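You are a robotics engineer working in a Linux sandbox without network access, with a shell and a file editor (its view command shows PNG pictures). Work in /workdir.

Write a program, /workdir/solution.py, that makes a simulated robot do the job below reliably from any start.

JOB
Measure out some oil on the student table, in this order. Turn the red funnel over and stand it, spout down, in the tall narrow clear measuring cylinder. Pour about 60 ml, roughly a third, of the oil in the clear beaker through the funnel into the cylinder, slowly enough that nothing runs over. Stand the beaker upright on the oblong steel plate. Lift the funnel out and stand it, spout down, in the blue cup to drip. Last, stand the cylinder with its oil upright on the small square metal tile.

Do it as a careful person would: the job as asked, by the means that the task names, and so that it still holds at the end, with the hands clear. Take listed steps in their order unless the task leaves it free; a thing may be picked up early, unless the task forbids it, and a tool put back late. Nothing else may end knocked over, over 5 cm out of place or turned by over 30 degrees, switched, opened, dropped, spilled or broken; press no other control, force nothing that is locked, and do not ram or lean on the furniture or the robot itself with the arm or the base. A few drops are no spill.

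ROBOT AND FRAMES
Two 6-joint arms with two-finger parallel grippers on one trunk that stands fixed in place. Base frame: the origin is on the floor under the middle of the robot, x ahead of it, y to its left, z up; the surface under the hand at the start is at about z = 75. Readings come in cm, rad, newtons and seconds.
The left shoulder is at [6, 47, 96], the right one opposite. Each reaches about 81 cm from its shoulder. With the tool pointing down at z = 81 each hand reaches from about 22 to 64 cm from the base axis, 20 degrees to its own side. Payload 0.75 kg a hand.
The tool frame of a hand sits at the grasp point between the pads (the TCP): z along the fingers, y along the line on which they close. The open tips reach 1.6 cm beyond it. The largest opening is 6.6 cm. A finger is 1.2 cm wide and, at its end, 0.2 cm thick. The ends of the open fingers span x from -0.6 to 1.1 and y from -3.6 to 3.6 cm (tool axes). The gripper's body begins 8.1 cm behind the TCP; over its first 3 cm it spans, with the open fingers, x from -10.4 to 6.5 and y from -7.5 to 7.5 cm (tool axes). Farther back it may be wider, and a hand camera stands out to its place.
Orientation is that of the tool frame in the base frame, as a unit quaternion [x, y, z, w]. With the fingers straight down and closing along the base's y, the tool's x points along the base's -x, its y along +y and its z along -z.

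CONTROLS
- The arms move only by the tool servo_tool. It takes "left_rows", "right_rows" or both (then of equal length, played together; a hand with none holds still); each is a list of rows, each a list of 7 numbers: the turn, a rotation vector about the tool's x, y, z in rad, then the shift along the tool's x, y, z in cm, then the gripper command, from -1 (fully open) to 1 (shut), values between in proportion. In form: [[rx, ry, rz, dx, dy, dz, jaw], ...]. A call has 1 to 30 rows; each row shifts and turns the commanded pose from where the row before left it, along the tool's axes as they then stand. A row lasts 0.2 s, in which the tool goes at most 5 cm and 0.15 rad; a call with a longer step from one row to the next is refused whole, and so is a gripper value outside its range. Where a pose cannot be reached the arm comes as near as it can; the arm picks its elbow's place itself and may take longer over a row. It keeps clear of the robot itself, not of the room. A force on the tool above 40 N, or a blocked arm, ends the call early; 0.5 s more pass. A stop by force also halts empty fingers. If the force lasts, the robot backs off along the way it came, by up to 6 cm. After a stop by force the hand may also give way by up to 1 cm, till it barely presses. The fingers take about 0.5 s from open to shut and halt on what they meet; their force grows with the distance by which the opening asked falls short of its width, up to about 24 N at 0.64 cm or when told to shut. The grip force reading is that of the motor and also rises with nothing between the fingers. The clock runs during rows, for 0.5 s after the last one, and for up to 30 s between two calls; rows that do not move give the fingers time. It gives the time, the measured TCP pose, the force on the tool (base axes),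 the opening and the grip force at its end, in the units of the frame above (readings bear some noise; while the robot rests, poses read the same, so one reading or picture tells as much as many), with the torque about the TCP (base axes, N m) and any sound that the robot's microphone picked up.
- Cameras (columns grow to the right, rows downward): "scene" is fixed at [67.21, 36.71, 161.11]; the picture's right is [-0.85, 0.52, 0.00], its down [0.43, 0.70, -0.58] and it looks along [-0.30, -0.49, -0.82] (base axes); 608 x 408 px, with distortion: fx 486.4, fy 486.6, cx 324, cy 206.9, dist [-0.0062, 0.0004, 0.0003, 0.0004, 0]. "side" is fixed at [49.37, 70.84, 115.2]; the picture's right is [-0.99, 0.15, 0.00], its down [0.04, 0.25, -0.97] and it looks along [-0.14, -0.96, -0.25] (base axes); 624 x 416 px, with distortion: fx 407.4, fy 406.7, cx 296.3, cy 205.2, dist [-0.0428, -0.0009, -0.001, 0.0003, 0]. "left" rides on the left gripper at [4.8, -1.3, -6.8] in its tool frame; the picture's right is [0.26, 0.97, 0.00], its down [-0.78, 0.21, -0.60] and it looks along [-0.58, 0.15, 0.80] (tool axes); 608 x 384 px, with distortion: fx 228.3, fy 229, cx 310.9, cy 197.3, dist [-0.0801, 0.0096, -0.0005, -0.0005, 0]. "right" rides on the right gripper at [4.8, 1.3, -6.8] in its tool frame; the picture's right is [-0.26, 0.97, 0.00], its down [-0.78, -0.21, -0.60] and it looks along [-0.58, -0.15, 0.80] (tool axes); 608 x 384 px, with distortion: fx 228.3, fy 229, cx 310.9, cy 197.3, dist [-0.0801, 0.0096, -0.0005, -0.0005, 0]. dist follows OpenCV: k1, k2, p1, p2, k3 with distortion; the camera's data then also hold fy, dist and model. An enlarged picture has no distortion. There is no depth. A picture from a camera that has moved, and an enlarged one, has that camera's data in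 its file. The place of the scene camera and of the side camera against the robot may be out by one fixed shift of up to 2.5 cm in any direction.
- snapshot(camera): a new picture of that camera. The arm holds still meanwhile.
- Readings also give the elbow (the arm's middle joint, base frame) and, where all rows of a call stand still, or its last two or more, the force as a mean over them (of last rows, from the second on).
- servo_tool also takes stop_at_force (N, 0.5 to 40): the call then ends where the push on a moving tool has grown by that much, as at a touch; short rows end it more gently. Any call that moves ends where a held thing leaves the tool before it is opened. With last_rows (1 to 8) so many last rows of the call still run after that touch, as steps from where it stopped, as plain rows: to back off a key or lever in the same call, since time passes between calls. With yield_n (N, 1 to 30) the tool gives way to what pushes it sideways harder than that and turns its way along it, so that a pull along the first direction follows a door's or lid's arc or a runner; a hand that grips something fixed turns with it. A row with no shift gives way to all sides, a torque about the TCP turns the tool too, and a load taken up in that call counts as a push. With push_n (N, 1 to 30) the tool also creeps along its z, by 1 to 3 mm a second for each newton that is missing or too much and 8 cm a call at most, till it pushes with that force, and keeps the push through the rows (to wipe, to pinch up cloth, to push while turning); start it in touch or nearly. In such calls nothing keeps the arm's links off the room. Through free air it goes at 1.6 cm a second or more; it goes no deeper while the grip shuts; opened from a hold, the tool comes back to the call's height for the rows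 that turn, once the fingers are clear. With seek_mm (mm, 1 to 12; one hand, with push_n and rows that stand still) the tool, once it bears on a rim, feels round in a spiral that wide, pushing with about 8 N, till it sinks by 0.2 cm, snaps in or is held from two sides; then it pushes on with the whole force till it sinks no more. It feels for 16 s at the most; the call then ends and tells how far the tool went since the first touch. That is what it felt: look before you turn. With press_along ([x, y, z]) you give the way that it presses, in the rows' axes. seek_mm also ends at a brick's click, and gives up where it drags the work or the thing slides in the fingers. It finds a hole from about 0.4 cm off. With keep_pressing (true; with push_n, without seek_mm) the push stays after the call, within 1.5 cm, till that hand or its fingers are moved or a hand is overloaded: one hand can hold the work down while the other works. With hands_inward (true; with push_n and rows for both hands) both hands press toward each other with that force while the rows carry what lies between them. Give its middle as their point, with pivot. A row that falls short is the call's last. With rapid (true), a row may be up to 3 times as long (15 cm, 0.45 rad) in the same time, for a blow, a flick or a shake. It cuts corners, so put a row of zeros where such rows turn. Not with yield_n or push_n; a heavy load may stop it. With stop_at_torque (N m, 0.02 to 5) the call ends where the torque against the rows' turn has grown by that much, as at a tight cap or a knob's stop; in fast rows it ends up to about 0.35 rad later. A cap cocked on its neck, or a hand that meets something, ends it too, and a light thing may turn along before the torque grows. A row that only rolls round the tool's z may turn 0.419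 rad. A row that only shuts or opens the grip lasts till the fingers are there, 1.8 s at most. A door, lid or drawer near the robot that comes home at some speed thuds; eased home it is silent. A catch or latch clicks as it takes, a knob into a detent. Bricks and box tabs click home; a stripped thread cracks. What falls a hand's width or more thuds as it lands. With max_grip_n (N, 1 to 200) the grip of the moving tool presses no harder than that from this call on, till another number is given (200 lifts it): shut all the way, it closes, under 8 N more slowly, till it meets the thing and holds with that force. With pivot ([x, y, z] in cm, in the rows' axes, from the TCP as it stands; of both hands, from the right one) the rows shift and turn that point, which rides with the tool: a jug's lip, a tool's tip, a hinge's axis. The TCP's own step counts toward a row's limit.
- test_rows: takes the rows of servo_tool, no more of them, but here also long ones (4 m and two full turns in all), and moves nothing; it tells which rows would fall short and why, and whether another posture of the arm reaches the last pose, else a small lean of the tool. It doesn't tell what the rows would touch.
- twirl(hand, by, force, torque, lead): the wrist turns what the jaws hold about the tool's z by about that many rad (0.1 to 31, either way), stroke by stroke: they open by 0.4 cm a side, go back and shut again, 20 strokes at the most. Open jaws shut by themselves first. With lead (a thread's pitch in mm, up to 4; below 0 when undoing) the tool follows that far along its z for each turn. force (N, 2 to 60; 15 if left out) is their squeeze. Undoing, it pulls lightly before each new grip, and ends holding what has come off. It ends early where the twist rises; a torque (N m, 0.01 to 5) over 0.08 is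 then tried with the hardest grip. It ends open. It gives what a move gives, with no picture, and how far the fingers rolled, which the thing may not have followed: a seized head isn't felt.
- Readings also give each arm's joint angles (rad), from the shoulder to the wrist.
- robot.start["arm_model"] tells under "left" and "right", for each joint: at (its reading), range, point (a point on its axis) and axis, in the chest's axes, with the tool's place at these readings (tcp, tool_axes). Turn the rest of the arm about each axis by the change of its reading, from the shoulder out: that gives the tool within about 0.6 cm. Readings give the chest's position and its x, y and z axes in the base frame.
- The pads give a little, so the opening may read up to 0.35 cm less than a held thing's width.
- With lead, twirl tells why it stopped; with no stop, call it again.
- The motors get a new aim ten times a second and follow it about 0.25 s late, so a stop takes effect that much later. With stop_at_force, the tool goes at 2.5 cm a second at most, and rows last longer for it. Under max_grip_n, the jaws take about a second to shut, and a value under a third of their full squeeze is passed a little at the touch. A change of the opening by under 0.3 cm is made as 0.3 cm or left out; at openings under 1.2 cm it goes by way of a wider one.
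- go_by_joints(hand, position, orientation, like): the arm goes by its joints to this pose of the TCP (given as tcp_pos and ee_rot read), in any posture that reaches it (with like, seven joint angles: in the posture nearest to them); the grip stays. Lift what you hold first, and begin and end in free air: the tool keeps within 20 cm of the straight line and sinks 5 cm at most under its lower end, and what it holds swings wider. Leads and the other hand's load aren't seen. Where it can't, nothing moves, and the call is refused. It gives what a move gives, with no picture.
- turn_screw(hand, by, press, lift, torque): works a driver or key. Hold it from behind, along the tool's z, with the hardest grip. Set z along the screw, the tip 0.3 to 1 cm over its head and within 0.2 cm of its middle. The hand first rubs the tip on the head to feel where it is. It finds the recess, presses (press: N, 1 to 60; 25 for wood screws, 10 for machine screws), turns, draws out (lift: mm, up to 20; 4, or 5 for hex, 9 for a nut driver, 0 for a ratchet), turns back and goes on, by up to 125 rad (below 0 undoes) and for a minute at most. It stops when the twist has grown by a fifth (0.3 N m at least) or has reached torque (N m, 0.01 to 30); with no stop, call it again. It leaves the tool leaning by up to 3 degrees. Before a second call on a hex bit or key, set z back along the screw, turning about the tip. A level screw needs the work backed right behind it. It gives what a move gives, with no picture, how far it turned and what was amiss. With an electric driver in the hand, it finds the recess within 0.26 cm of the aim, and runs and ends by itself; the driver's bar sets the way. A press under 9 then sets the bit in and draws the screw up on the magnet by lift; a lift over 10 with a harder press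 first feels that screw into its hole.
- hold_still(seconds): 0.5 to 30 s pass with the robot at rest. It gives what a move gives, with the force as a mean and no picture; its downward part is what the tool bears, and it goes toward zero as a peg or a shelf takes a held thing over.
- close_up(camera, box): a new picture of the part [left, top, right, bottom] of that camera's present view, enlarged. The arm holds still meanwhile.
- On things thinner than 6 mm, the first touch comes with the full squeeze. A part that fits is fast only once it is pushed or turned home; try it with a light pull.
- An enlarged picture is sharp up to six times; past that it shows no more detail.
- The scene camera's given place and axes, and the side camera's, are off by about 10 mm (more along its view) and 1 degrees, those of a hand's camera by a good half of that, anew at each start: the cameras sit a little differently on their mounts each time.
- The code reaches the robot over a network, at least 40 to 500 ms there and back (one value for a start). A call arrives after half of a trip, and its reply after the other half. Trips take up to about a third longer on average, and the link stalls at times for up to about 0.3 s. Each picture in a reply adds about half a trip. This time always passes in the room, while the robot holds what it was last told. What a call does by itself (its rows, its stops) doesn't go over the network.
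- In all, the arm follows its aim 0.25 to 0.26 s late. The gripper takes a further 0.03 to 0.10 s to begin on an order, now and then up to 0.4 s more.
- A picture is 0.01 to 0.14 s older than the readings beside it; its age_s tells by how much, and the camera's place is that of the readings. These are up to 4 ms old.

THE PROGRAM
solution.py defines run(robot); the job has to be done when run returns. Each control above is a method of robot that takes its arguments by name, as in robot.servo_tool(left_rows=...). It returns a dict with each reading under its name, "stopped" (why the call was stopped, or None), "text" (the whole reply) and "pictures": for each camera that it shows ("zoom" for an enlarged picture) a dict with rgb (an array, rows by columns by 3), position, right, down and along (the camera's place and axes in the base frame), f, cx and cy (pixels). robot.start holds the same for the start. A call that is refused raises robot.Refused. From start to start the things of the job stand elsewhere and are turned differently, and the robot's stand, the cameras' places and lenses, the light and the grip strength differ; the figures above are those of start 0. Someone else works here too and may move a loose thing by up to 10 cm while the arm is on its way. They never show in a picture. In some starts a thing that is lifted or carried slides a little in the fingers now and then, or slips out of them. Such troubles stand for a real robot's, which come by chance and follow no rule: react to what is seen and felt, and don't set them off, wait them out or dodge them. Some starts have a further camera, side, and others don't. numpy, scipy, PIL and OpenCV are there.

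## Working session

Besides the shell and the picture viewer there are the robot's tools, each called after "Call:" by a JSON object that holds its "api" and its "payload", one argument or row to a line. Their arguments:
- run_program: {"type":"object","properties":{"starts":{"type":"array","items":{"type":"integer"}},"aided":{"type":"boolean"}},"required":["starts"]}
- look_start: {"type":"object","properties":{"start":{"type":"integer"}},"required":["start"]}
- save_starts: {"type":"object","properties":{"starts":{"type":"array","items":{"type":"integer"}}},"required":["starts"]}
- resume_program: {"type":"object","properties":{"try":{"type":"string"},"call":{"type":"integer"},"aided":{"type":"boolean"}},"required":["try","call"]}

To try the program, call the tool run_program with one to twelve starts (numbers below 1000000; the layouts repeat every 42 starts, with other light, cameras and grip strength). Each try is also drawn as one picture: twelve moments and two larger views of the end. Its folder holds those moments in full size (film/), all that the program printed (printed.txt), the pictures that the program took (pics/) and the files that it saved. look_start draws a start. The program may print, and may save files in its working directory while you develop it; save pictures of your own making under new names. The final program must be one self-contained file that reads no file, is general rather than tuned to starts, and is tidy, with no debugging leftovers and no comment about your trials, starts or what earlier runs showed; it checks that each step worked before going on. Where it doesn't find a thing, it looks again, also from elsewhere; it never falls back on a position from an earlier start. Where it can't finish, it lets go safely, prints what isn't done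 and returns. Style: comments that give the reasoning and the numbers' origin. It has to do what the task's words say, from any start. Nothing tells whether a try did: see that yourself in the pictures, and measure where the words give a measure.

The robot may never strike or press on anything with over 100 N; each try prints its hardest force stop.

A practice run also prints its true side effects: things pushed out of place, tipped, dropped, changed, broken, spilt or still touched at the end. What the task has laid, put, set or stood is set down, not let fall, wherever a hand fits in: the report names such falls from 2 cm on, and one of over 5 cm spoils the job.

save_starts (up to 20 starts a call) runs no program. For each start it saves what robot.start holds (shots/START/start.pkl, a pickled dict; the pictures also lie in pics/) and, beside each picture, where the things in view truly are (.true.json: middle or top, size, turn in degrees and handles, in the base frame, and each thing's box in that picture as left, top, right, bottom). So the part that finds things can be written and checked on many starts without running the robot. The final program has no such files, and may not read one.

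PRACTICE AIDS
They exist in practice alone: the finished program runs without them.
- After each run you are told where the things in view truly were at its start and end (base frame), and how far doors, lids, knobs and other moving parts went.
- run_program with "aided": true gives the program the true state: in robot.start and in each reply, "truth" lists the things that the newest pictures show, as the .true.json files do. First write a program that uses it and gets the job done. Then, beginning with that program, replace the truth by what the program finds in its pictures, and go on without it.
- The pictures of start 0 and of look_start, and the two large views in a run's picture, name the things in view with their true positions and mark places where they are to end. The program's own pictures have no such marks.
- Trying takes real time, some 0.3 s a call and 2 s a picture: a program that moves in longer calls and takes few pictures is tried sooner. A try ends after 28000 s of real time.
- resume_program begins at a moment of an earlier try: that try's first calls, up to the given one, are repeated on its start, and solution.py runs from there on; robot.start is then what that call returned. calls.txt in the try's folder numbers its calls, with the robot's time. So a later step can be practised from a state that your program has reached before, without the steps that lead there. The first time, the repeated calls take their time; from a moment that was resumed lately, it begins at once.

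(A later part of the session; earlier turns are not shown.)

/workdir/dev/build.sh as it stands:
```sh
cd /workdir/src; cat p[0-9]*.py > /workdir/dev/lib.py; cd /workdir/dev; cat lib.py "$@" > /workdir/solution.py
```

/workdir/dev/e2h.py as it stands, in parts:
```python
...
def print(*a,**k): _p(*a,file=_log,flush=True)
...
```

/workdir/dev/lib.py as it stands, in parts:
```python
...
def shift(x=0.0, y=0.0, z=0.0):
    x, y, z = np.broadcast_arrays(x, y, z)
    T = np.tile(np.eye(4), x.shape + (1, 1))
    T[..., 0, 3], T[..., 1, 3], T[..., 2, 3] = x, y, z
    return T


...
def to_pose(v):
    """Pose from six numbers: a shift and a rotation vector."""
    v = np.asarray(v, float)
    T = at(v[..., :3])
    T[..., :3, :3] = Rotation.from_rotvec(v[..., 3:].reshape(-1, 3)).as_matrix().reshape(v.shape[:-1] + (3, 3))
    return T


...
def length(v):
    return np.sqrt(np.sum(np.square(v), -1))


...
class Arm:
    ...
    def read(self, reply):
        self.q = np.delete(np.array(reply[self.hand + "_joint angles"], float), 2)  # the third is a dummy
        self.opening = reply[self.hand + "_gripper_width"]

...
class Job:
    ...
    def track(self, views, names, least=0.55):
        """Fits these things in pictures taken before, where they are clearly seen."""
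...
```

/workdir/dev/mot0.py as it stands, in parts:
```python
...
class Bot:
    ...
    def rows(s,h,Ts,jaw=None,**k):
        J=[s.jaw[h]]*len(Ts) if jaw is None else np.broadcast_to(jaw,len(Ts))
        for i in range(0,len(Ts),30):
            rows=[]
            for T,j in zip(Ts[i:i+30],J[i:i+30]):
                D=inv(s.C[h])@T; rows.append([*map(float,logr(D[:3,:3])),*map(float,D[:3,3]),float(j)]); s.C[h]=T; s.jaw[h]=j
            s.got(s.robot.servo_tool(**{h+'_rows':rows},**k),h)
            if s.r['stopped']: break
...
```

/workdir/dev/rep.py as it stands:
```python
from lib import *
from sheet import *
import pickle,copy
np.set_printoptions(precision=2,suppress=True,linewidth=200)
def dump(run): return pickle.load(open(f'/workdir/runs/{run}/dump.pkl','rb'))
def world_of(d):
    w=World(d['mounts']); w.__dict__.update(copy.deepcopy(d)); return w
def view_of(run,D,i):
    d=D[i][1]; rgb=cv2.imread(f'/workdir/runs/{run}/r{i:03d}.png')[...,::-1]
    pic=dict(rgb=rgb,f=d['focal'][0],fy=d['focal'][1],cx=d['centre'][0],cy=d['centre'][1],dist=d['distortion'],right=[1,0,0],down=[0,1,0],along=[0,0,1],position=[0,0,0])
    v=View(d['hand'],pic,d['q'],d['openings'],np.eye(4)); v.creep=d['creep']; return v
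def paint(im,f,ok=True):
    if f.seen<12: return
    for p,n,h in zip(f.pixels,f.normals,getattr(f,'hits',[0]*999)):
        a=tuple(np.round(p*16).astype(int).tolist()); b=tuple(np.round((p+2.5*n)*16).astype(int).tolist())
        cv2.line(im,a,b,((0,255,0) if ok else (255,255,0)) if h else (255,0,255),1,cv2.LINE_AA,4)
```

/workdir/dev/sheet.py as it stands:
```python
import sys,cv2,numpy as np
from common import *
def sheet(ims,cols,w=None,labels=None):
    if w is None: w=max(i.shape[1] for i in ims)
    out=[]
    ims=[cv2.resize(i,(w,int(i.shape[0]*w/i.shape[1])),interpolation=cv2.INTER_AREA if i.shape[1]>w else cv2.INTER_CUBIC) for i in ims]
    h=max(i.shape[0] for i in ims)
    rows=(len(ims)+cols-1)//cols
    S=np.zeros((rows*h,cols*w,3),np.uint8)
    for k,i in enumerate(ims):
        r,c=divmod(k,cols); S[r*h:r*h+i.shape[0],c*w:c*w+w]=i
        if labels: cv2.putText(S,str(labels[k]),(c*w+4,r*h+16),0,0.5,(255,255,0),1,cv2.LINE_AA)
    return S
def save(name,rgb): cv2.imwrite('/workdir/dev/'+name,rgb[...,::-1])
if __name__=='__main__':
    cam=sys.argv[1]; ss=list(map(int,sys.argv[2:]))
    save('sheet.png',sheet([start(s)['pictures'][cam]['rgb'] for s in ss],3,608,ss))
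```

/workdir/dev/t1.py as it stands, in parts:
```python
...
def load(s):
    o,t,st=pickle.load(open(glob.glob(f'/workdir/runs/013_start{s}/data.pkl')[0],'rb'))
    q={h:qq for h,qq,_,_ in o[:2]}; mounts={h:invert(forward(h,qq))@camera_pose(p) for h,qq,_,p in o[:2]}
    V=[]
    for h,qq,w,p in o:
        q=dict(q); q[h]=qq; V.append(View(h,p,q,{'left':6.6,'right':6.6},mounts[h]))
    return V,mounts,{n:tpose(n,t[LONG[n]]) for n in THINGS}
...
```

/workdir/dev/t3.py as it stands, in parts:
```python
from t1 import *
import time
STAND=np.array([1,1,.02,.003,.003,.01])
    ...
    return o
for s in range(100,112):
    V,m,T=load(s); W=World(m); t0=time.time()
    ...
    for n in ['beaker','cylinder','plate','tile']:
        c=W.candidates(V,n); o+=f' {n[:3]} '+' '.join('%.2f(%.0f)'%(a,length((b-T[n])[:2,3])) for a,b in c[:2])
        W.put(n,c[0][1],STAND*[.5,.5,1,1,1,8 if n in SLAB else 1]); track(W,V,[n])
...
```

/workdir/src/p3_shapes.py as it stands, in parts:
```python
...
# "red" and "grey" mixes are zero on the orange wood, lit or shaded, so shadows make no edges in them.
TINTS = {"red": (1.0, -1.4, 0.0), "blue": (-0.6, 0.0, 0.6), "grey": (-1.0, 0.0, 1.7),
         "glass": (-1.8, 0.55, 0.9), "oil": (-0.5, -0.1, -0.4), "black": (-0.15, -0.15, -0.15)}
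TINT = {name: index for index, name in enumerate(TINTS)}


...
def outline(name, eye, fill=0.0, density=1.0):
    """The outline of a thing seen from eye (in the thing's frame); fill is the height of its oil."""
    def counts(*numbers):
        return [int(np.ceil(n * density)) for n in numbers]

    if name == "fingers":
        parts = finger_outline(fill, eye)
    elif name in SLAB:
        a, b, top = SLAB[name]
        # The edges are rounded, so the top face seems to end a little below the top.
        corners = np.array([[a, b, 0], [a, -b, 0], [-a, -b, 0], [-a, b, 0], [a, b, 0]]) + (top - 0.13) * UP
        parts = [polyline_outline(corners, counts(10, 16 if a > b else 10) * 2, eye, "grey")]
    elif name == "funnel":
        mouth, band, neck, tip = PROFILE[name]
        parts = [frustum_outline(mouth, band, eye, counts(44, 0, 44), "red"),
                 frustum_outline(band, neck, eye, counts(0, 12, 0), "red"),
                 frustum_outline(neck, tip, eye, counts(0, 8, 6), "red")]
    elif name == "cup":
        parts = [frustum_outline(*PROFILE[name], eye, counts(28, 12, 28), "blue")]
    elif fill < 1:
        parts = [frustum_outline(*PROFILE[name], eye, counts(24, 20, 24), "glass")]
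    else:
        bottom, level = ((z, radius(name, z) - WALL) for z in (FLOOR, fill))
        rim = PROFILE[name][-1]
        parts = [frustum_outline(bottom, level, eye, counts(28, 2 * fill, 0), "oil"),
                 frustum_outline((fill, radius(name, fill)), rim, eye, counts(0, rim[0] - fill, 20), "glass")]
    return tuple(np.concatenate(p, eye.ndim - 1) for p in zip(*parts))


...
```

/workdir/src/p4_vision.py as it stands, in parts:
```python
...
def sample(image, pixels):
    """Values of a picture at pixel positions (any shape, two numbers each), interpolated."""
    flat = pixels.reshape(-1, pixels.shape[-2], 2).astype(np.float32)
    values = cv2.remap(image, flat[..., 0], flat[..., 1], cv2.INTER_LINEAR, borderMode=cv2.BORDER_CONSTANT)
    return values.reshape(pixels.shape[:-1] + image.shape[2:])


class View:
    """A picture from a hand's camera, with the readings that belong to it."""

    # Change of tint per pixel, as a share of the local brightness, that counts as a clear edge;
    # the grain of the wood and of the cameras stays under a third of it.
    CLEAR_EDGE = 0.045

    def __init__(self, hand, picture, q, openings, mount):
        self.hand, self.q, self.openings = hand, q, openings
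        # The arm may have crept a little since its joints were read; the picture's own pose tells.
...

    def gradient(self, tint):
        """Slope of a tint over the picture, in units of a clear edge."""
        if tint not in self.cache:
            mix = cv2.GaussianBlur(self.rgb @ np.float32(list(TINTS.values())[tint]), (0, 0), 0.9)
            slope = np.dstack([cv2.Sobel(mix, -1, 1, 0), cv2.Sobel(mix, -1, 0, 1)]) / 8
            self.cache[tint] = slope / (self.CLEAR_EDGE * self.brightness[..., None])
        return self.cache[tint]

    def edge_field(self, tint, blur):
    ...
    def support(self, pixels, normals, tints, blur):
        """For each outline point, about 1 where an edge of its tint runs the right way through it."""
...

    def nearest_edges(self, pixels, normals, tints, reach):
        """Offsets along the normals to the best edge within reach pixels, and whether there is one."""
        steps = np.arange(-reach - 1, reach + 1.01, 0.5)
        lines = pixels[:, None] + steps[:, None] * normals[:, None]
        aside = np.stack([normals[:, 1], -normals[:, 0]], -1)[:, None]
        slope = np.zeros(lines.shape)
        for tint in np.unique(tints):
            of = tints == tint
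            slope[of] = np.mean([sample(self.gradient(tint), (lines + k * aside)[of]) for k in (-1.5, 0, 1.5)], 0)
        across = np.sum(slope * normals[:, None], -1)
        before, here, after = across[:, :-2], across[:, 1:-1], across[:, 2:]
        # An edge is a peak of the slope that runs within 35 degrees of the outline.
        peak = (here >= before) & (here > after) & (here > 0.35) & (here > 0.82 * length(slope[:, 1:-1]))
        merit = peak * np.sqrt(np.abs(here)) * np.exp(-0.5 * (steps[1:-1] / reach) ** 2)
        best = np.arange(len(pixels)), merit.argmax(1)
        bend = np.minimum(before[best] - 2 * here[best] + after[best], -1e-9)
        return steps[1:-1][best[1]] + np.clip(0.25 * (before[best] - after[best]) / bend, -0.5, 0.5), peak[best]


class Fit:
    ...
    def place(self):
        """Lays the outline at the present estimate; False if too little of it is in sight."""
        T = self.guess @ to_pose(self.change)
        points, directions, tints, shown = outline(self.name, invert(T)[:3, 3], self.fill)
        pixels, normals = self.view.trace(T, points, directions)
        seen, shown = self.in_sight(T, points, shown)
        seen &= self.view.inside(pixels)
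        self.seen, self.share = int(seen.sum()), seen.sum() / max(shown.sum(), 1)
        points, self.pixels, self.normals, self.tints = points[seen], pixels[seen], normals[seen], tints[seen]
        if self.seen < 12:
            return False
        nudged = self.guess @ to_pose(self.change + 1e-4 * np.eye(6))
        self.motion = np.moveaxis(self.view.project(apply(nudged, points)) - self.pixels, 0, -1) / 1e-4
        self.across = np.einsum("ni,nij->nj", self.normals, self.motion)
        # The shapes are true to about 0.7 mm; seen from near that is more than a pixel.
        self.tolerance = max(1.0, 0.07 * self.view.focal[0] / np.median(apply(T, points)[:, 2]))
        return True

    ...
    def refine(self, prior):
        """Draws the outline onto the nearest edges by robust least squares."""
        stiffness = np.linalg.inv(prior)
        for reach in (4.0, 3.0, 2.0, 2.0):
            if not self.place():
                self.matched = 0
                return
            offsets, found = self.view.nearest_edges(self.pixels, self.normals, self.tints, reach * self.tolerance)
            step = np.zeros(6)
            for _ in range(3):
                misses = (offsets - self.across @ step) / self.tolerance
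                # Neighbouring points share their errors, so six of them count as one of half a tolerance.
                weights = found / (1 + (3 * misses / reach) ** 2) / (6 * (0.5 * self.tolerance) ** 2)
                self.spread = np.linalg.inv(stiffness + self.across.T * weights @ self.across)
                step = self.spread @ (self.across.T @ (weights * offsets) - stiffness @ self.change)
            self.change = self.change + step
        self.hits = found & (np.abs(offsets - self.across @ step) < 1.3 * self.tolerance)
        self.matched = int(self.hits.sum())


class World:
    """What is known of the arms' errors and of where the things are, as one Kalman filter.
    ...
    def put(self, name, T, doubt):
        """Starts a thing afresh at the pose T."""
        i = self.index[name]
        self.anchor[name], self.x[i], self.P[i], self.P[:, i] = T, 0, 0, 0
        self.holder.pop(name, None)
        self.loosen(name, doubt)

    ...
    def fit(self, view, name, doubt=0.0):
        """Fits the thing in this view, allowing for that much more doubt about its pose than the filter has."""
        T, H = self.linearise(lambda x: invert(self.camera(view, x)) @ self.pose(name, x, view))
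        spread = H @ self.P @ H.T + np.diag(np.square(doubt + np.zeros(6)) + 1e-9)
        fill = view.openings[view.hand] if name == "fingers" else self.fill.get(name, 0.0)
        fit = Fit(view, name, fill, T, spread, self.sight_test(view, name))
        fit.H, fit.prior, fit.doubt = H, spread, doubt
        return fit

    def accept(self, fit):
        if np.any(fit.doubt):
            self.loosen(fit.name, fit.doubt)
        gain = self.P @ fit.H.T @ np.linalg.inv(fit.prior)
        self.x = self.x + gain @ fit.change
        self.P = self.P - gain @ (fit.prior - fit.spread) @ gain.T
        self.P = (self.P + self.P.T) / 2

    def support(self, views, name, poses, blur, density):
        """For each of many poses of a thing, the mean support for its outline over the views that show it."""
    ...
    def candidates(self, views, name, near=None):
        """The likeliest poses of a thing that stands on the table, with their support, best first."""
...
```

View /workdir/dev/s1.png

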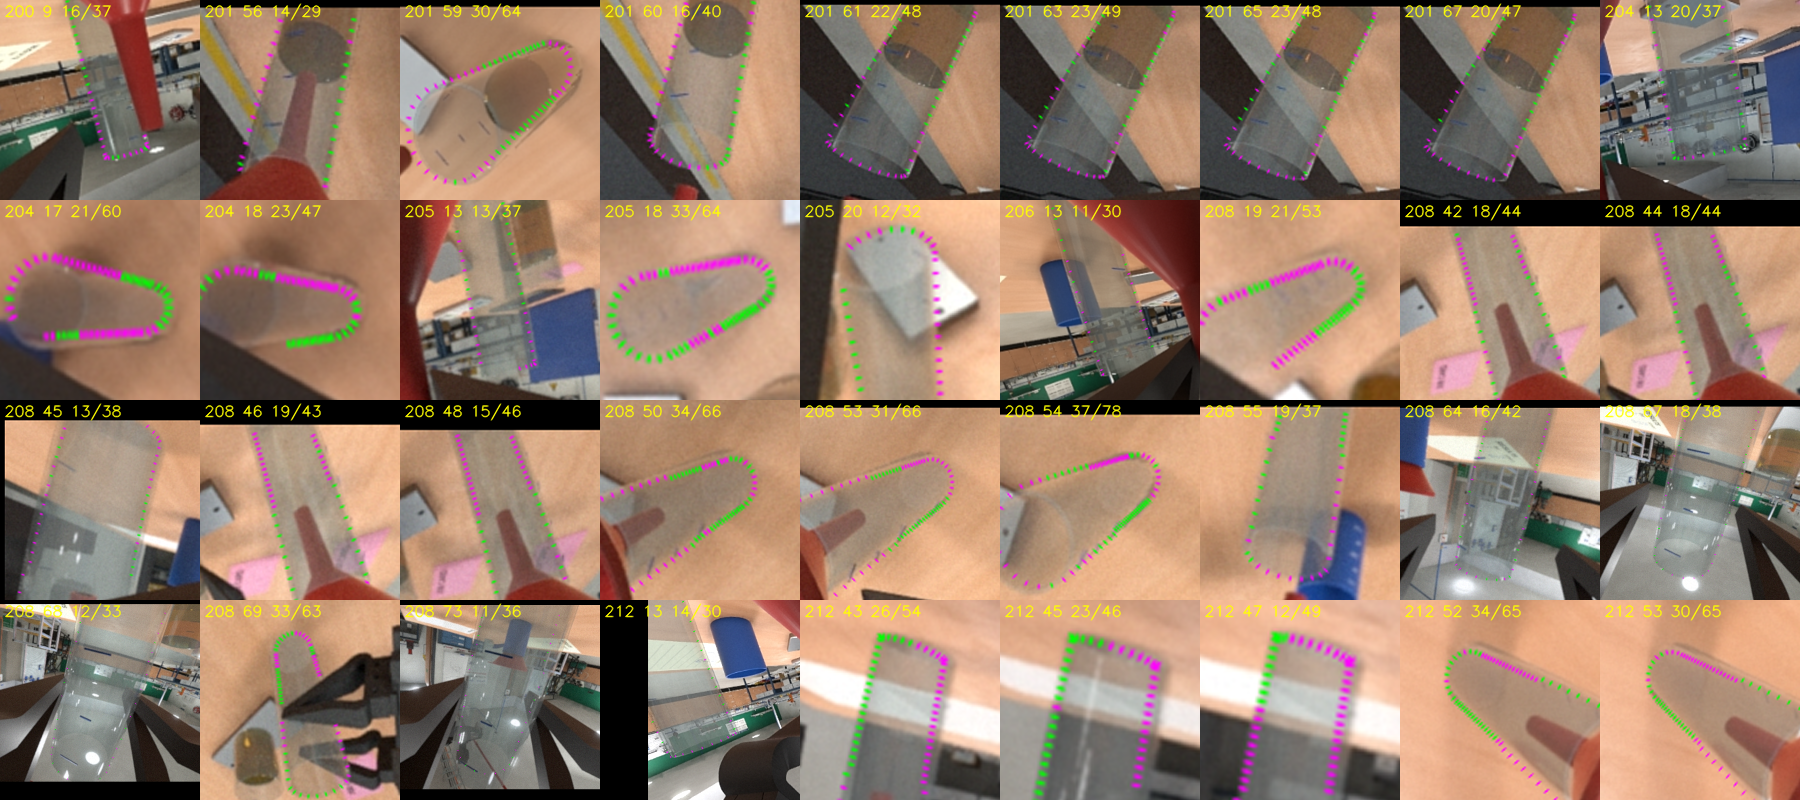

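```bash
cd /workdir/dev; cat > g2.py <<'E'
from rep import *
import glob,sys
out=[]
for r in sorted(glob.glob('/workdir/runs/015*/dump.pkl')):
    run=r.split('/')[-2]; D=dump(run)
    for i,d in enumerate(D[:-1]):
        if i<8 or not np.any(d[1]['distortion']): continue
        w=world_of(d[2]); v=view_of(run,D,i)
        for n in ('cup','funnel','plate','tile'):
            f=w.fit(v,n)
            if f.share>0.25 and f.quality>0.6: w.accept(f)
        for name in ('cylinder','beaker'):
            f=w.fit(v,name,np.array([.2,.2,.03,.003,.003,.01]))
            if f.share>0.4 and f.quality>0.45:
                T=f.guess@to_pose(f.change); k=v.focal[0]/(T@[0,0,6,1])[2]
                s=np.arange(-0.8,1.01,0.05)
                prof=sample(v.rgb,f.pixels[:,None]+(k*s)[:,None]*f.normals[:,None])
                for t,p in zip(f.tints,prof): out.append((int(run[-3:]),i,name,t,k,p,np.median(v.rgb)))
pickle.dump(out,open('prof.pkl','wb'))
E
python g2.py; python - <<'E'
from rep import *
P=pickle.load(open('prof.pkl','rb')); s=np.arange(-0.8,1.01,0.05)
for name,t in (('cylinder',3),('beaker',3),('beaker',4)):
  Q=[p for p in P if p[2]==name and p[3]==t]
  pr=np.array([p[5] for p in Q]); k=np.array([p[4] for p in Q]); run=np.array([p[0] for p in Q])
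  o=pr[:,2:9].mean(1); i=pr[:,26:33].mean(1); ok=(pr[:,2:9].std(1).max(1)<6)&(pr[:,26:33].std(1).max(1)<8)
  wood=(o[:,0]>1.45*o[:,2])&(o[:,0]>120)&(o[:,1]>0.6*o[:,0])
  print(name,t,len(Q),ok.sum())
  m=ok&wood&(k>9); print(' wood near',m.sum(),o[m].mean(0)); print((pr[m]-o[m][:,None]).mean(0)[10:32:1].T.round(0).astype(int))
  for lab,m in (('wood',wood),('dark',o.max(1)<70),('gray70',(np.ptp(o,axis=1)<20)&(o.mean(1)>70)&(o.mean(1)<110)),('gray110',(np.ptp(o,axis=1)<20)&(o.mean(1)>110)&(o.mean(1)<150)),('light',(np.ptp(o,axis=1)<45)&(o.mean(1)>150))):
    m=m&ok
    if m.sum()>5: print('  ',lab,m.sum(),'out',o[m].mean(0).round(),'diff',(i-o)[m].mean(0).round(),'sd',(i-o)[m].std(0).round())
  for r in np.unique(run):
    m=ok&wood&(run==r); print('    ',r,o[m].mean(0).round(),(i-o)[m].mean(0).round(),(i-o)[m].std(0).round())
E
```

```text
cylinder 3 8482 7117
 wood near 1169 [205.9  157.75 123.61]
[[ -5  -8 -10 -14 -18 -23 -28 -33 -38 -41 -42 -43 -44 -44 -45 -45 -46 -47 -47 -48 -48 -49]
 [ -3  -4  -6  -8 -11 -14 -17 -20 -23 -24 -24 -24 -24 -24 -24 -24 -25 -25 -25 -26 -26 -26]
 [ -2  -2  -3  -4  -6  -8 -10 -12 -13 -13 -13 -13 -12 -12 -12 -12 -12 -12 -12 -12 -12 -12]]
   wood 5746 out [204. 157. 123.] diff [-46. -24. -11.] sd [21. 16. 14.]
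   dark 78 out [41. 41. 41.] diff [65. 60. 55.] sd [33. 31. 32.]
   gray70 73 out [92. 92. 88.] diff [10. 13. 13.] sd [17. 17. 16.]
   gray110 127 out [133. 133. 130.] diff [-16. -16. -17.] sd [12. 15. 16.]
   light 512 out [202. 201. 195.] diff [-43. -46. -51.] sd [23. 23. 25.]
     200 [217. 168. 129.] [-42. -21.  -8.] [24. 18. 15.]
     201 [199. 154. 122.] [-49. -29. -17.] [21. 16. 14.]
     204 [178. 136. 110.] [-39. -20.  -8.] [22. 17. 14.]
     205 [218. 171. 138.] [-50. -27. -14.] [22. 17. 15.]
     206 [195. 145. 106.] [-48. -25.  -9.] [17. 13. 11.]
     208 [206. 161. 127.] [-45. -23. -10.] [20. 15. 13.]
     212 [218. 165. 131.] [-51. -25. -11.] [19. 14. 13.]
beaker 3 3108 2110
 wood near 109 [207.55 158.75 125.54]
[[ -1  -4  -6  -9 -13 -18 -24 -32 -39 -47 -52 -57 -61 -64 -65 -66 -66 -66 -66 -66 -66 -65]
 [  0  -1  -3  -3  -5  -7 -11 -15 -20 -24 -28 -30 -33 -35 -36 -37 -37 -37 -36 -36 -36 -36]
 [  0   0   0   0   0  -1  -2  -5  -8 -11 -14 -16 -18 -20 -21 -21 -22 -21 -21 -21 -21 -21]]
   wood 1223 out [202. 156. 123.] diff [-64. -38. -18.] sd [43. 32. 33.]
   dark 188 out [41. 38. 35.] diff [60. 63. 62.] sd [32. 33. 32.]
   gray70 79 out [93. 91. 88.] diff [10. 11. 10.] sd [27. 22. 17.]
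   gray110 78 out [132. 132. 128.] diff [-14. -14. -15.] sd [20. 21. 25.]
   light 233 out [191. 187. 180.] diff [-47. -43. -43.] sd [23. 23. 26.]
     200 [234. 181. 139.] [-76. -55. -47.] [39. 38. 45.]
     201 [177. 135. 106.] [-106.  -59.   -7.] [44. 30. 35.]
     204 [191. 148. 121.] [-53. -33. -22.] [35. 27. 25.]
     205 [208. 161. 126.] [-51. -33. -24.] [37. 33. 35.]
     206 [189. 140. 106.] [-47. -26. -14.] [32. 24. 19.]
     208 [215. 167. 131.] [-45. -25. -14.] [32. 29. 30.]
     212 [219. 169. 137.] [-48. -27. -16.] [24. 19. 16.]
beaker 4 5783 4578
 wood near 850 [204.36 156.06 122.6 ]
[[ -9 -16 -18 -18 -24 -36 -51 -62 -67 -70 -72 -73 -75 -76 -77 -78 -78 -79 -80 -80 -80 -81]
 [ -5  -8  -9  -8 -12 -22 -35 -43 -47 -49 -50 -52 -53 -54 -55 -56 -57 -57 -58 -58 -59 -59]
 [ -2  -4  -4  -2  -6 -15 -27 -35 -38 -40 -42 -44 -45 -46 -47 -48 -49 -49 -50 -50 -51 -51]]
   wood 3278 out [203. 157. 124.] diff [-80. -62. -55.] sd [25. 21. 20.]
   dark 123 out [30. 26. 23.] diff [76. 65. 46.] sd [32. 28. 25.]
   gray70 33 out [ 94.  95. 100.] diff [ 15.  -3. -32.] sd [22. 13.  9.]
   gray110 181 out [132. 134. 135.] diff [-29. -43. -66.] sd [19. 18. 19.]
   light 607 out [192. 187. 182.] diff [ -76.  -90. -110.] sd [27. 27. 32.]
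     200 [218. 168. 131.] [-93. -76. -71.] [24. 19. 22.]
     201 [186. 145. 115.] [-78. -57. -48.] [17. 14. 15.]
     204 [182. 140. 114.] [-78. -59. -53.] [24. 18. 14.]
     205 [210. 164. 131.] [-73. -57. -52.] [28. 21. 19.]
     206 [185. 139. 104.] [-78. -57. -47.] [20. 17. 14.]
     208 [212. 165. 131.] [-77. -60. -54.] [29. 23. 22.]
     212 [215. 166. 135.] [-90. -69. -63.] [21. 19. 21.]
```

```bash
cd /workdir; cp -r src src_015; python - <<'E'
def sub(f,a,b):
    s=open(f).read(); assert s.count(a)==1,(f,a,s.count(a)); open(f,'w').write(s.replace(a,b))
sub('src/p3_shapes.py','''TINTS = {"red": (1.0, -1.4, 0.0), "blue": (-0.6, 0.0, 0.6), "grey": (-1.0, 0.0, 1.7),
         "glass": (-1.8, 0.55, 0.9), "oil": (-0.5, -0.1, -0.4), "black": (-0.15, -0.15, -0.15)}
TINT = {name: index for index, name in enumerate(TINTS)}
''','''MIXES = {"red": (1.0, -1.4, 0.0), "blue": (-0.6, 0.0, 0.6), "grey": (-1.0, 0.0, 1.7), "black": (-0.15, -0.15, -0.15)}
# Glass and oil have no colour of their own: they draw whatever lies behind them toward these.
HAZES = {"glass": (112, 110, 106), "oil": (108, 92, 62)}
TINTS = (*MIXES, *HAZES)
TINT = {name: index for index, name in enumerate(TINTS)}
''')
sub('src/p4_vision.py','''    def gradient(self, tint):
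        """Slope of a tint over the picture, in units of a clear edge."""
        if tint not in self.cache:
            mix = cv2.GaussianBlur(self.rgb @ np.float32(list(TINTS.values())[tint]), (0, 0), 0.9)
            slope = np.dstack([cv2.Sobel(mix, -1, 1, 0), cv2.Sobel(mix, -1, 0, 1)]) / 8
            self.cache[tint] = slope / (self.CLEAR_EDGE * self.brightness[..., None])
        return self.cache[tint]
''','''    def gradient(self, tint, scale=1.0):
        """Slope of a tint over the picture, for edges that many pixels wide, in units of a clear edge."""
        scale, name = 1.4 ** round(np.log(scale) / np.log(1.4)), TINTS[tint]
        if (name, scale) not in self.cache:
            rgb = cv2.GaussianBlur(self.rgb, (0, 0), 0.9 * scale)
            if name in MIXES:
                value, clear = rgb @ np.float32(MIXES[name]), self.CLEAR_EDGE * self.brightness
            else:
                distance = length(shades(rgb) - shades(np.float32(HAZES[name])))
                value, clear = -distance, PAR['clear'] * (distance + PAR['c'])
            self.cache[name, scale] = np.dstack([cv2.Sobel(value, -1, *way) * (scale / 8 / clear) for way in ((1, 0), (0, 1))])
        return self.cache[name, scale]
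''')
sub('src/p4_vision.py','''class View:
''','''PAR = dict(w=2.0, clear=0.06, c=40, tol=0.11, wl=1.0)


def shades(rgb):
    """Colours as lightness and two hues that a shadow leaves alone; the hues count the more."""
    light = rgb.mean(-1, keepdims=True)
    return np.concatenate([light * PAR['wl'], rgb @ np.float32([[1, 0.5], [0, -1], [-1, 0.5]]) * (PAR['w'] * 130 / (light + 20))], -1)


class View:
''')
sub('src/p4_vision.py','''    def nearest_edges(self, pixels, normals, tints, reach):
        """Offsets along the normals to the best edge within reach pixels, and whether there is one."""
        steps = np.arange(-reach - 1, reach + 1.01, 0.5)
''','''    def nearest_edges(self, pixels, normals, tints, reach, scale):
        """Offsets along the normals to the best edge within reach, and whether there is one, in units of scale pixels."""
        steps, normals = np.arange(-reach - 1, reach + 1.01, 0.5), scale * normals
''')
sub('src/p4_vision.py','sample(self.gradient(tint), (lines','sample(self.gradient(tint, scale), (lines')
sub('src/p4_vision.py','across = np.sum(slope * normals[:, None], -1)','across = np.sum(slope * normals[:, None], -1) / scale')
sub('src/p4_vision.py','''self.tints, reach * self.tolerance)
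''','''self.tints, reach, self.tolerance)
            offsets = offsets * self.tolerance
''')
sub('src/p4_vision.py','''        self.tolerance = max(1.0, 0.07 * self.view''','''        self.tolerance = max(1.0, (PAR['tol'] if self.name in ("beaker", "cylinder") else 0.07) * self.view''')
sub('src/p4_vision.py','''        gain = self.P @ fit.H.T @ np.linalg.inv(fit.prior)
        self.x = self.x + gain @ fit.change
        self.P = self.P - gain @ (fit.prior - fit.spread) @ gain.T
        self.P = (self.P + self.P.T) / 2
''','''        # The fit's spread is the prior's narrowed by the picture, and its change answers to both.
        told = np.linalg.inv(fit.spread) - np.linalg.inv(fit.prior)
        gain = self.P @ fit.H.T @ np.linalg.inv(np.eye(6) + told @ fit.H @ self.P @ fit.H.T)
        self.x = self.x + gain @ np.linalg.solve(fit.spread, fit.change)
        self.P = self.P - gain @ told @ fit.H @ self.P
        self.P = (self.P + self.P.T) / 2
''')
sub('src/p4_vision.py','''        spread = H @ self.P @ H.T + np.diag(np.square(doubt + np.zeros(6)) + 1e-9)
''','''        spread = H @ self.P @ H.T + np.diag(np.square(doubt + np.zeros(6)) + 1e-8)
''')
E
bash dev/build.sh dbg.py; cd dev; cat > g3.py <<'E'
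from rep import *
import glob,sys,lib
S=np.array([1,1,.05,.005,.005,.01])
if sys.argv[1]=='make':
    cases=[]
    for r in sorted(glob.glob('/workdir/runs/015*/dump.pkl')):
        run=r.split('/')[-2]; D=dump(run)
        for i,d in enumerate(D[:-1]):
            if i<8 or not np.any(d[1]['distortion']) or (run[-3:]=='206' and i>46): continue
            w=world_of(d[2]); v=view_of(run,D,i)
            if np.linalg.eigvalsh(w.P).min()<-1e-9: continue
            for n in ('cup','funnel','plate','tile'):
                f=w.fit(v,n)
                if f.share>0.25 and f.quality>0.6: w.accept(f)
            if i>38: w.fill={'beaker':{'201':1.0,'204':3.3}.get(run[-3:],5.5),'cylinder':{'201':8.,'204':4.6}.get(run[-3:],0)} if any(not np.any(e[1]['distortion']) for e in D[:i]) else w.fill
            for name in ('cylinder','beaker'):
                if w.fit(v,name).share>0.4: cases.append((run,i,name,copy.deepcopy(w.__dict__)))
    pickle.dump(cases,open('cases.pkl','wb')); print(len(cases)); sys.exit()
cases=pickle.load(open('cases.pkl','rb'))[::2]; DD={}
for par in sys.argv[1:]:
    lib.PAR.update(eval(f'dict({par})')); rng=np.random.default_rng(0); R={}
    for run,i,name,wd in cases:
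        if run not in DD: DD[run]=dump(run)
        v=view_of(run,DD[run],i); w=world_of(wd); held=name in w.holder
        f=w.fit(v,name,0.5*S); key=(name[:3],'own' if w.holder.get(name)==v.hand else 'held' if held else 'free'); R.setdefault(key,[[],[]])[0].append(f.quality)
        if not held:
            a=rng.uniform(0,7); w.anchor[name]=shift(*(rng.uniform(3,9)*np.array([np.cos(a),np.sin(a)])))@w.anchor[name]
            f=w.fit(v,name,0.5*S)
            if f.share>0.4: R[key][1].append(f.quality)
    print(par)
    for k,(a,b) in sorted(R.items()): print('  ',k,len(a),np.percentile(a,[5,15,50]),np.percentile(b,[50,85,95,100]) if b else '')
E
python g3.py make; time python g3.py "" "w=1" "w=3" "w=2,clear=0.04" "clear=0.09"
```

```text
379

   ('bea', 'free') 71 [0.59 0.66 0.79] [0.2  0.35 0.42 0.59]
   ('bea', 'held') 12 [0.63 0.65 0.74] 
   ('bea', 'own') 9 [0.63 0.68 0.72] 
   ('cyl', 'free') 97 [0.46 0.53 0.67] [0.1  0.29 0.4  0.46]
   ('cyl', 'held') 1 [0.6 0.6 0.6] 
w=1
   ('bea', 'free') 71 [0.6  0.7  0.81] [0.16 0.36 0.52 0.6 ]
   ('bea', 'held') 12 [0.58 0.61 0.77] 
   ('bea', 'own') 9 [0.62 0.66 0.72] 
   ('cyl', 'free') 97 [0.47 0.57 0.74] [0.12 0.33 0.43 0.7 ]
   ('cyl', 'held') 1 [0.6 0.6 0.6] 
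w=3
   ('bea', 'free') 71 [0.52 0.6  0.74] [0.2  0.33 0.37 0.61]
   ('bea', 'held') 12 [0.6  0.62 0.68] 
   ('bea', 'own') 9 [0.54 0.59 0.7 ] 
   ('cyl', 'free') 97 [0.39 0.5  0.62] [0.1  0.28 0.4  0.52]
   ('cyl', 'held') 1 [0.56 0.56 0.56] 
w=2,clear=0.04
   ('bea', 'free') 71 [0.59 0.65 0.79] [0.21 0.37 0.48 0.63]
   ('bea', 'held') 12 [0.63 0.65 0.74] 
   ('bea', 'own') 9 [0.63 0.68 0.72] 
   ('cyl', 'free') 97 [0.46 0.53 0.67] [0.13 0.32 0.41 0.46]
   ('cyl', 'held') 1 [0.6 0.6 0.6] 
clear=0.09
   ('bea', 'free') 71 [0.57 0.63 0.79] [0.16 0.31 0.38 0.59]
   ('bea', 'held') 12 [0.63 0.65 0.74] 
   ('bea', 'own') 9 [0.64 0.67 0.72] 
   ('cyl', 'free') 97 [0.45 0.49 0.67] [0.11 0.29 0.41 0.71]
   ('cyl', 'held') 1 [0.6 0.6 0.6] 
real	1m24.880s
user	1m23.378s
sys	0m1.622s
```

```bash
cd /workdir/dev; cat > g4.py <<'E'
from rep import *
import lib,sys
S=np.array([1,1,.05,.005,.005,.01]); lib.PAR.update(eval(f'dict({sys.argv[1]})'))
cases=pickle.load(open('cases.pkl','rb'))[::2]; DD={}; rows=[]
for run,i,name,wd in cases:
    if run not in DD: DD[run]=dump(run)
    v=view_of(run,DD[run],i); w=world_of(wd); f=w.fit(v,name,0.5*S)
    if f.seen<12: continue
    im=v.rgb.astype(np.uint8); c=f.pixels.mean(0); s=max(np.ptp(f.pixels,axis=0).max()*0.6,30); k=150/s
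    M=np.array([[k,0,150-c[0]*k],[0,k,150-c[1]*k]]); im=cv2.warpAffine(im,M,(300,300),flags=cv2.INTER_CUBIC)
    f.pixels=f.pixels*k+M[:,2]; paint(im,f); rows.append((f.quality,f'{run[-3:]} {i} {f.matched}/{f.seen} k{k:.1f}',im))
rows.sort(key=lambda r:r[0]); bad=rows[:18]
save('s1.png',sheet([r[2] for r in bad],6,300,[r[1] for r in bad]))
E
python g4.py w=1.4
```

```text
(no output)
```

View /workdir/dev/s1.png

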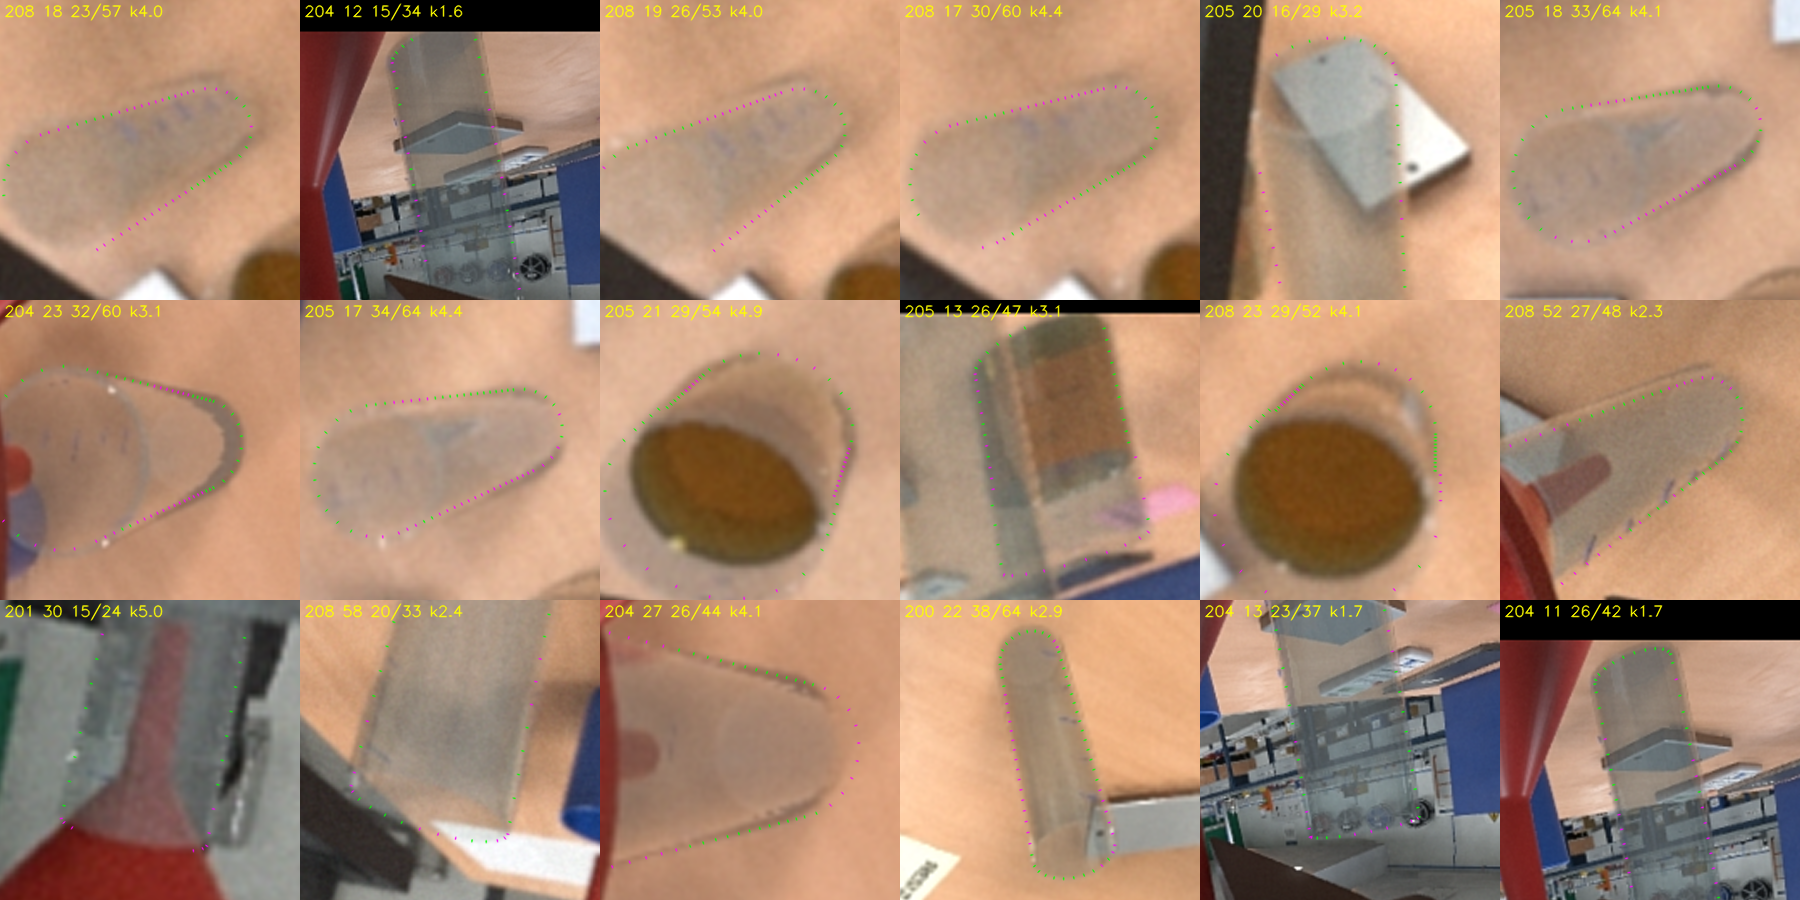

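```bash
cd /workdir; sed -i "s/self.tolerance = max(1.0, (PAR\['tol'\] if self.name in (\"beaker\", \"cylinder\") else 0.07) \* self.view.focal\[0\] \/ np.median(apply(T, points)\[:, 2\]))/self.tolerance = max(1.0, 0.07 * self.view.focal[0] \/ np.median(apply(T, points)[:, 2])) * (PAR['tol'] if self.name in ('beaker', 'cylinder') else 1)/; s/PAR = dict(w=2.0, clear=0.06, c=40, tol=0.11/PAR = dict(w=1.5, clear=0.06, c=40, tol=1.4/" src/p4_vision.py; grep -n "PAR" src/p4_vision.py; bash dev/build.sh dbg.py; cd dev; (python g3.py "tol=1.4" "tol=1.4,clear=0.09" "tol=1.4,clear=0.12"  > o1.txt &) ; /usr/bin/time -v python t3.py 2>&1 | grep -E "^1|Maximum res" ; sleep 5; cat o1.txt
```

```text
21:PAR = dict(w=1.5, clear=0.06, c=40, tol=1.4, wl=1.0)
27:    return np.concatenate([light * PAR['wl'], rgb @ np.float32([[1, 0.5], [0, -1], [-1, 0.5]]) * (PAR['w'] * 130 / (light + 20))], -1)
78:                value, clear = -distance, PAR['clear'] * (distance + PAR['c'])
155:        self.tolerance = max(1.0, 0.07 * self.view.focal[0] / np.median(apply(T, points)[:, 2])) * (PAR['tol'] if self.name in ('beaker', 'cylinder') else 1)
```

```bash
cd /workdir/dev; echo 'import resource; print("maxrss MB",resource.getrusage(0).ru_maxrss//1024)' >> t3.py; python t3.py 2>&1 | grep -E "^1|maxrss|Error" ; cat o1.txt
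```

```text
100 8.7  bea 0.35(1) 0.26(21) cyl 0.67(1) 0.23(1) pla 0.68(1) 0.47(31) til 0.79(1) 0.44(47) 
101 8.4  bea 0.56(1) 0.30(24) cyl 0.55(1) 0.16(24) pla 0.66(1) 0.42(2) til 0.70(1) 0.36(64) 
102 8.5  bea 0.40(1) 0.28(19) cyl 0.53(1) 0.16(31) pla 0.65(1) 0.50(20) til 0.72(0) 0.47(39) 
103 8.3  bea 0.37(0) 0.27(23) cyl 0.64(0) 0.24(2) pla 0.59(1) 0.50(23) til 0.77(0) 0.41(54) 
104 7.8  bea 0.44(1) 0.28(32) cyl 0.63(1) 0.19(3) pla 0.64(1) 0.37(2) til 0.79(1) 0.33(46) 
105 7.4  bea 0.41(0) 0.33(16) cyl 0.57(0) 0.25(2) pla 0.64(1) 0.38(2) til 0.72(0) 0.38(41) 
106 7.3  bea 0.40(1) 0.31(16) cyl 0.54(1) 0.23(2) pla 0.68(1) 0.42(1) til 0.67(0) 0.34(51) 
107 7.3  bea 0.48(1) 0.28(16) cyl 0.64(1) 0.21(3) pla 0.57(1) 0.45(19) til 0.64(0) 0.42(44) 
108 7.8  bea 0.34(20) 0.34(0) cyl 0.12(51) 0.12(36) pla 0.72(0) 0.45(2) til 0.60(0) 0.37(49) 
109 7.7  bea 0.48(0) 0.24(34) cyl 0.67(0) 0.20(2) pla 0.61(0) 0.40(34) til 0.77(0) 0.33(49) 
110 7.5  bea 0.45(0) 0.34(21) cyl 0.62(0) 0.19(2) pla 0.60(0) 0.37(2) til 0.67(0) 0.35(58) 
111 7.2  bea 0.50(1) 0.25(15) cyl 0.59(1) 0.18(3) pla 0.64(1) 0.44(3) til 0.71(0) 0.34(58) 
maxrss MB 456
tol=1.4
   ('bea', 'free') 71 [0.64 0.76 0.83] [0.2  0.37 0.51 0.65]
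   ('bea', 'held') 12 [0.63 0.72 0.8 ] 
   ('bea', 'own') 9 [0.58 0.64 0.72] 
   ('cyl', 'free') 97 [0.54 0.61 0.8 ] [0.13 0.33 0.43 0.67]
   ('cyl', 'held') 1 [0.68 0.68 0.68] 
tol=1.4,clear=0.09
   ('bea', 'free') 71 [0.64 0.76 0.83] [0.17 0.34 0.45 0.65]
   ('bea', 'held') 12 [0.63 0.72 0.8 ] 
   ('bea', 'own') 9 [0.58 0.64 0.72] 
   ('cyl', 'free') 97 [0.53 0.6  0.79] [0.11 0.33 0.42 0.67]
   ('cyl', 'held') 1 [0.68 0.68 0.68] 
tol=1.4,clear=0.12
   ('bea', 'free') 71 [0.65 0.75 0.83] [0.17 0.32 0.41 0.65]
   ('bea', 'held') 12 [0.63 0.72 0.8 ] 
   ('bea', 'own') 9 [0.58 0.64 0.72] 
   ('cyl', 'free') 97 [0.45 0.54 0.76] [0.11 0.32 0.41 0.7 ]
   ('cyl', 'held') 1 [0.68 0.68 0.68] 
```

```bash
cd /workdir; python - <<'E'
def sub(f,a,b):
    s=open(f).read(); assert s.count(a)==1,(f,a,s.count(a)); open(f,'w').write(s.replace(a,b))
sub('src/p4_vision.py',"PAR = dict(w=1.5, clear=0.06, c=40, tol=1.4, wl=1.0)","PAR = dict(glass=1.5, oil=0.3, clear=0.09, c=40, tol=1.4, wl=1.0, top=20)")
sub('src/p4_vision.py',"def shades(rgb):","def shades(rgb, w):")
sub('src/p4_vision.py',"PAR['w']","w")
sub('src/p4_vision.py',"length(shades(rgb) - shades(np.float32(HAZES[name])))","length(shades(rgb, PAR[name]) - shades(np.float32(HAZES[name]), PAR[name]))")
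sub('src/p3_shapes.py','counts(28, 2 * fill, 0), "oil")','counts(28, 2 * fill, PAR["top"]), "oil")')
E
bash dev/build.sh dbg.py; cd dev; cat > t4.py <<'E'
from t1 import *
import lib
exec(open('t3.py').read().split('for s in range')[0].split('import time')[1])
for s in range(100,112):
    V,m,T=load(s); W=World(m)
    for n in ['funnel','cup']: W.put(n,T[n],STAND*[.5,.5,1,1,1,1])
    track(W,V[:2],['fingers']); track(W,V,['funnel','cup'],0.7); W.put('cylinder',T['cylinder'],STAND*[.5,.5,1,1,1,1]); track(W,V,['cylinder'])
    o=''
    for oil in (0.3,1.5):
        lib.PAR['oil']=oil
        for v in V: v.cache.clear()
        c=W.candidates(V,'beaker'); o+=f' | '+' '.join('%.2f(%.0f)'%(a,length((b-T['beaker'])[:2,3])) for a,b in c[:2])
        fs=np.arange(4,8.1,.25); sup=[]
        for f in fs: W.fill['beaker']=f; sup.append(W.support(V,'beaker',c[0][1][None],1.0,1.0)[0])
        W.fill['beaker']=5.5; o+=' fill %.2f %.2f'%(fs[np.argmax(sup)],max(sup))
    print(s,o)
E
python t4.py > o2.txt & python g3.py "oil=0.3,top=0" "top=20" "oil=1.5"; wait; cat o2.txt
```

```text
oil=0.3,top=0
   ('bea', 'free') 71 [0.7  0.76 0.83] [0.14 0.39 0.51 0.67]
   ('bea', 'held') 12 [0.62 0.63 0.79] 
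   ('bea', 'own') 9 [0.57 0.61 0.68] 
   ('cyl', 'free') 97 [0.53 0.6  0.79] [0.11 0.33 0.42 0.67]
   ('cyl', 'held') 1 [0.68 0.68 0.68] 
top=20
   ('bea', 'free') 71 [0.67 0.71 0.84] [0.18 0.41 0.54 0.67]
   ('bea', 'held') 12 [0.53 0.63 0.76] 
   ('bea', 'own') 9 [0.6  0.62 0.69] 
   ('cyl', 'free') 97 [0.53 0.6  0.79] [0.11 0.33 0.42 0.67]
   ('cyl', 'held') 1 [0.68 0.68 0.68] 
oil=1.5
   ('bea', 'free') 71 [0.63 0.68 0.82] [0.17 0.35 0.46 0.65]
   ('bea', 'held') 12 [0.6  0.68 0.8 ] 
   ('bea', 'own') 9 [0.6  0.63 0.75] 
   ('cyl', 'free') 97 [0.53 0.6  0.79] [0.11 0.33 0.42 0.67]
   ('cyl', 'held') 1 [0.68 0.68 0.68] 
100  | 0.31(0) 0.19(33) fill 6.75 0.36 | 0.31(0) 0.19(30) fill 6.50 0.36
101  | 0.52(1) 0.19(3) fill 5.75 0.53 | 0.49(1) 0.17(44) fill 5.75 0.50
102  | 0.40(0) 0.15(19) fill 6.00 0.43 | 0.33(0) 0.14(33) fill 6.00 0.36
103  | 0.32(0) 0.14(33) fill 5.75 0.33 | 0.27(0) 0.14(35) fill 5.75 0.28
104  | 0.40(0) 0.20(38) fill 5.75 0.41 | 0.35(0) 0.16(38) fill 5.75 0.36
105  | 0.40(0) 0.21(36) fill 7.25 0.41 | 0.35(0) 0.16(36) fill 8.00 0.37
106  | 0.37(0) 0.20(28) fill 5.75 0.38 | 0.30(0) 0.17(28) fill 5.75 0.31
107  | 0.52(0) 0.15(2) fill 5.75 0.52 | 0.48(0) 0.18(50) fill 5.75 0.48
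108  | 0.37(0) 0.16(25) fill 6.00 0.41 | 0.29(0) 0.18(2) fill 6.00 0.31
109  | 0.44(0) 0.20(27) fill 5.75 0.44 | 0.40(0) 0.20(27) fill 5.75 0.41
110  | 0.45(0) 0.14(3) fill 6.00 0.48 | 0.38(0) 0.12(23) fill 6.00 0.41
111  | 0.49(1) 0.20(16) fill 5.75 0.49 | 0.42(1) 0.18(16) fill 6.00 0.43
```

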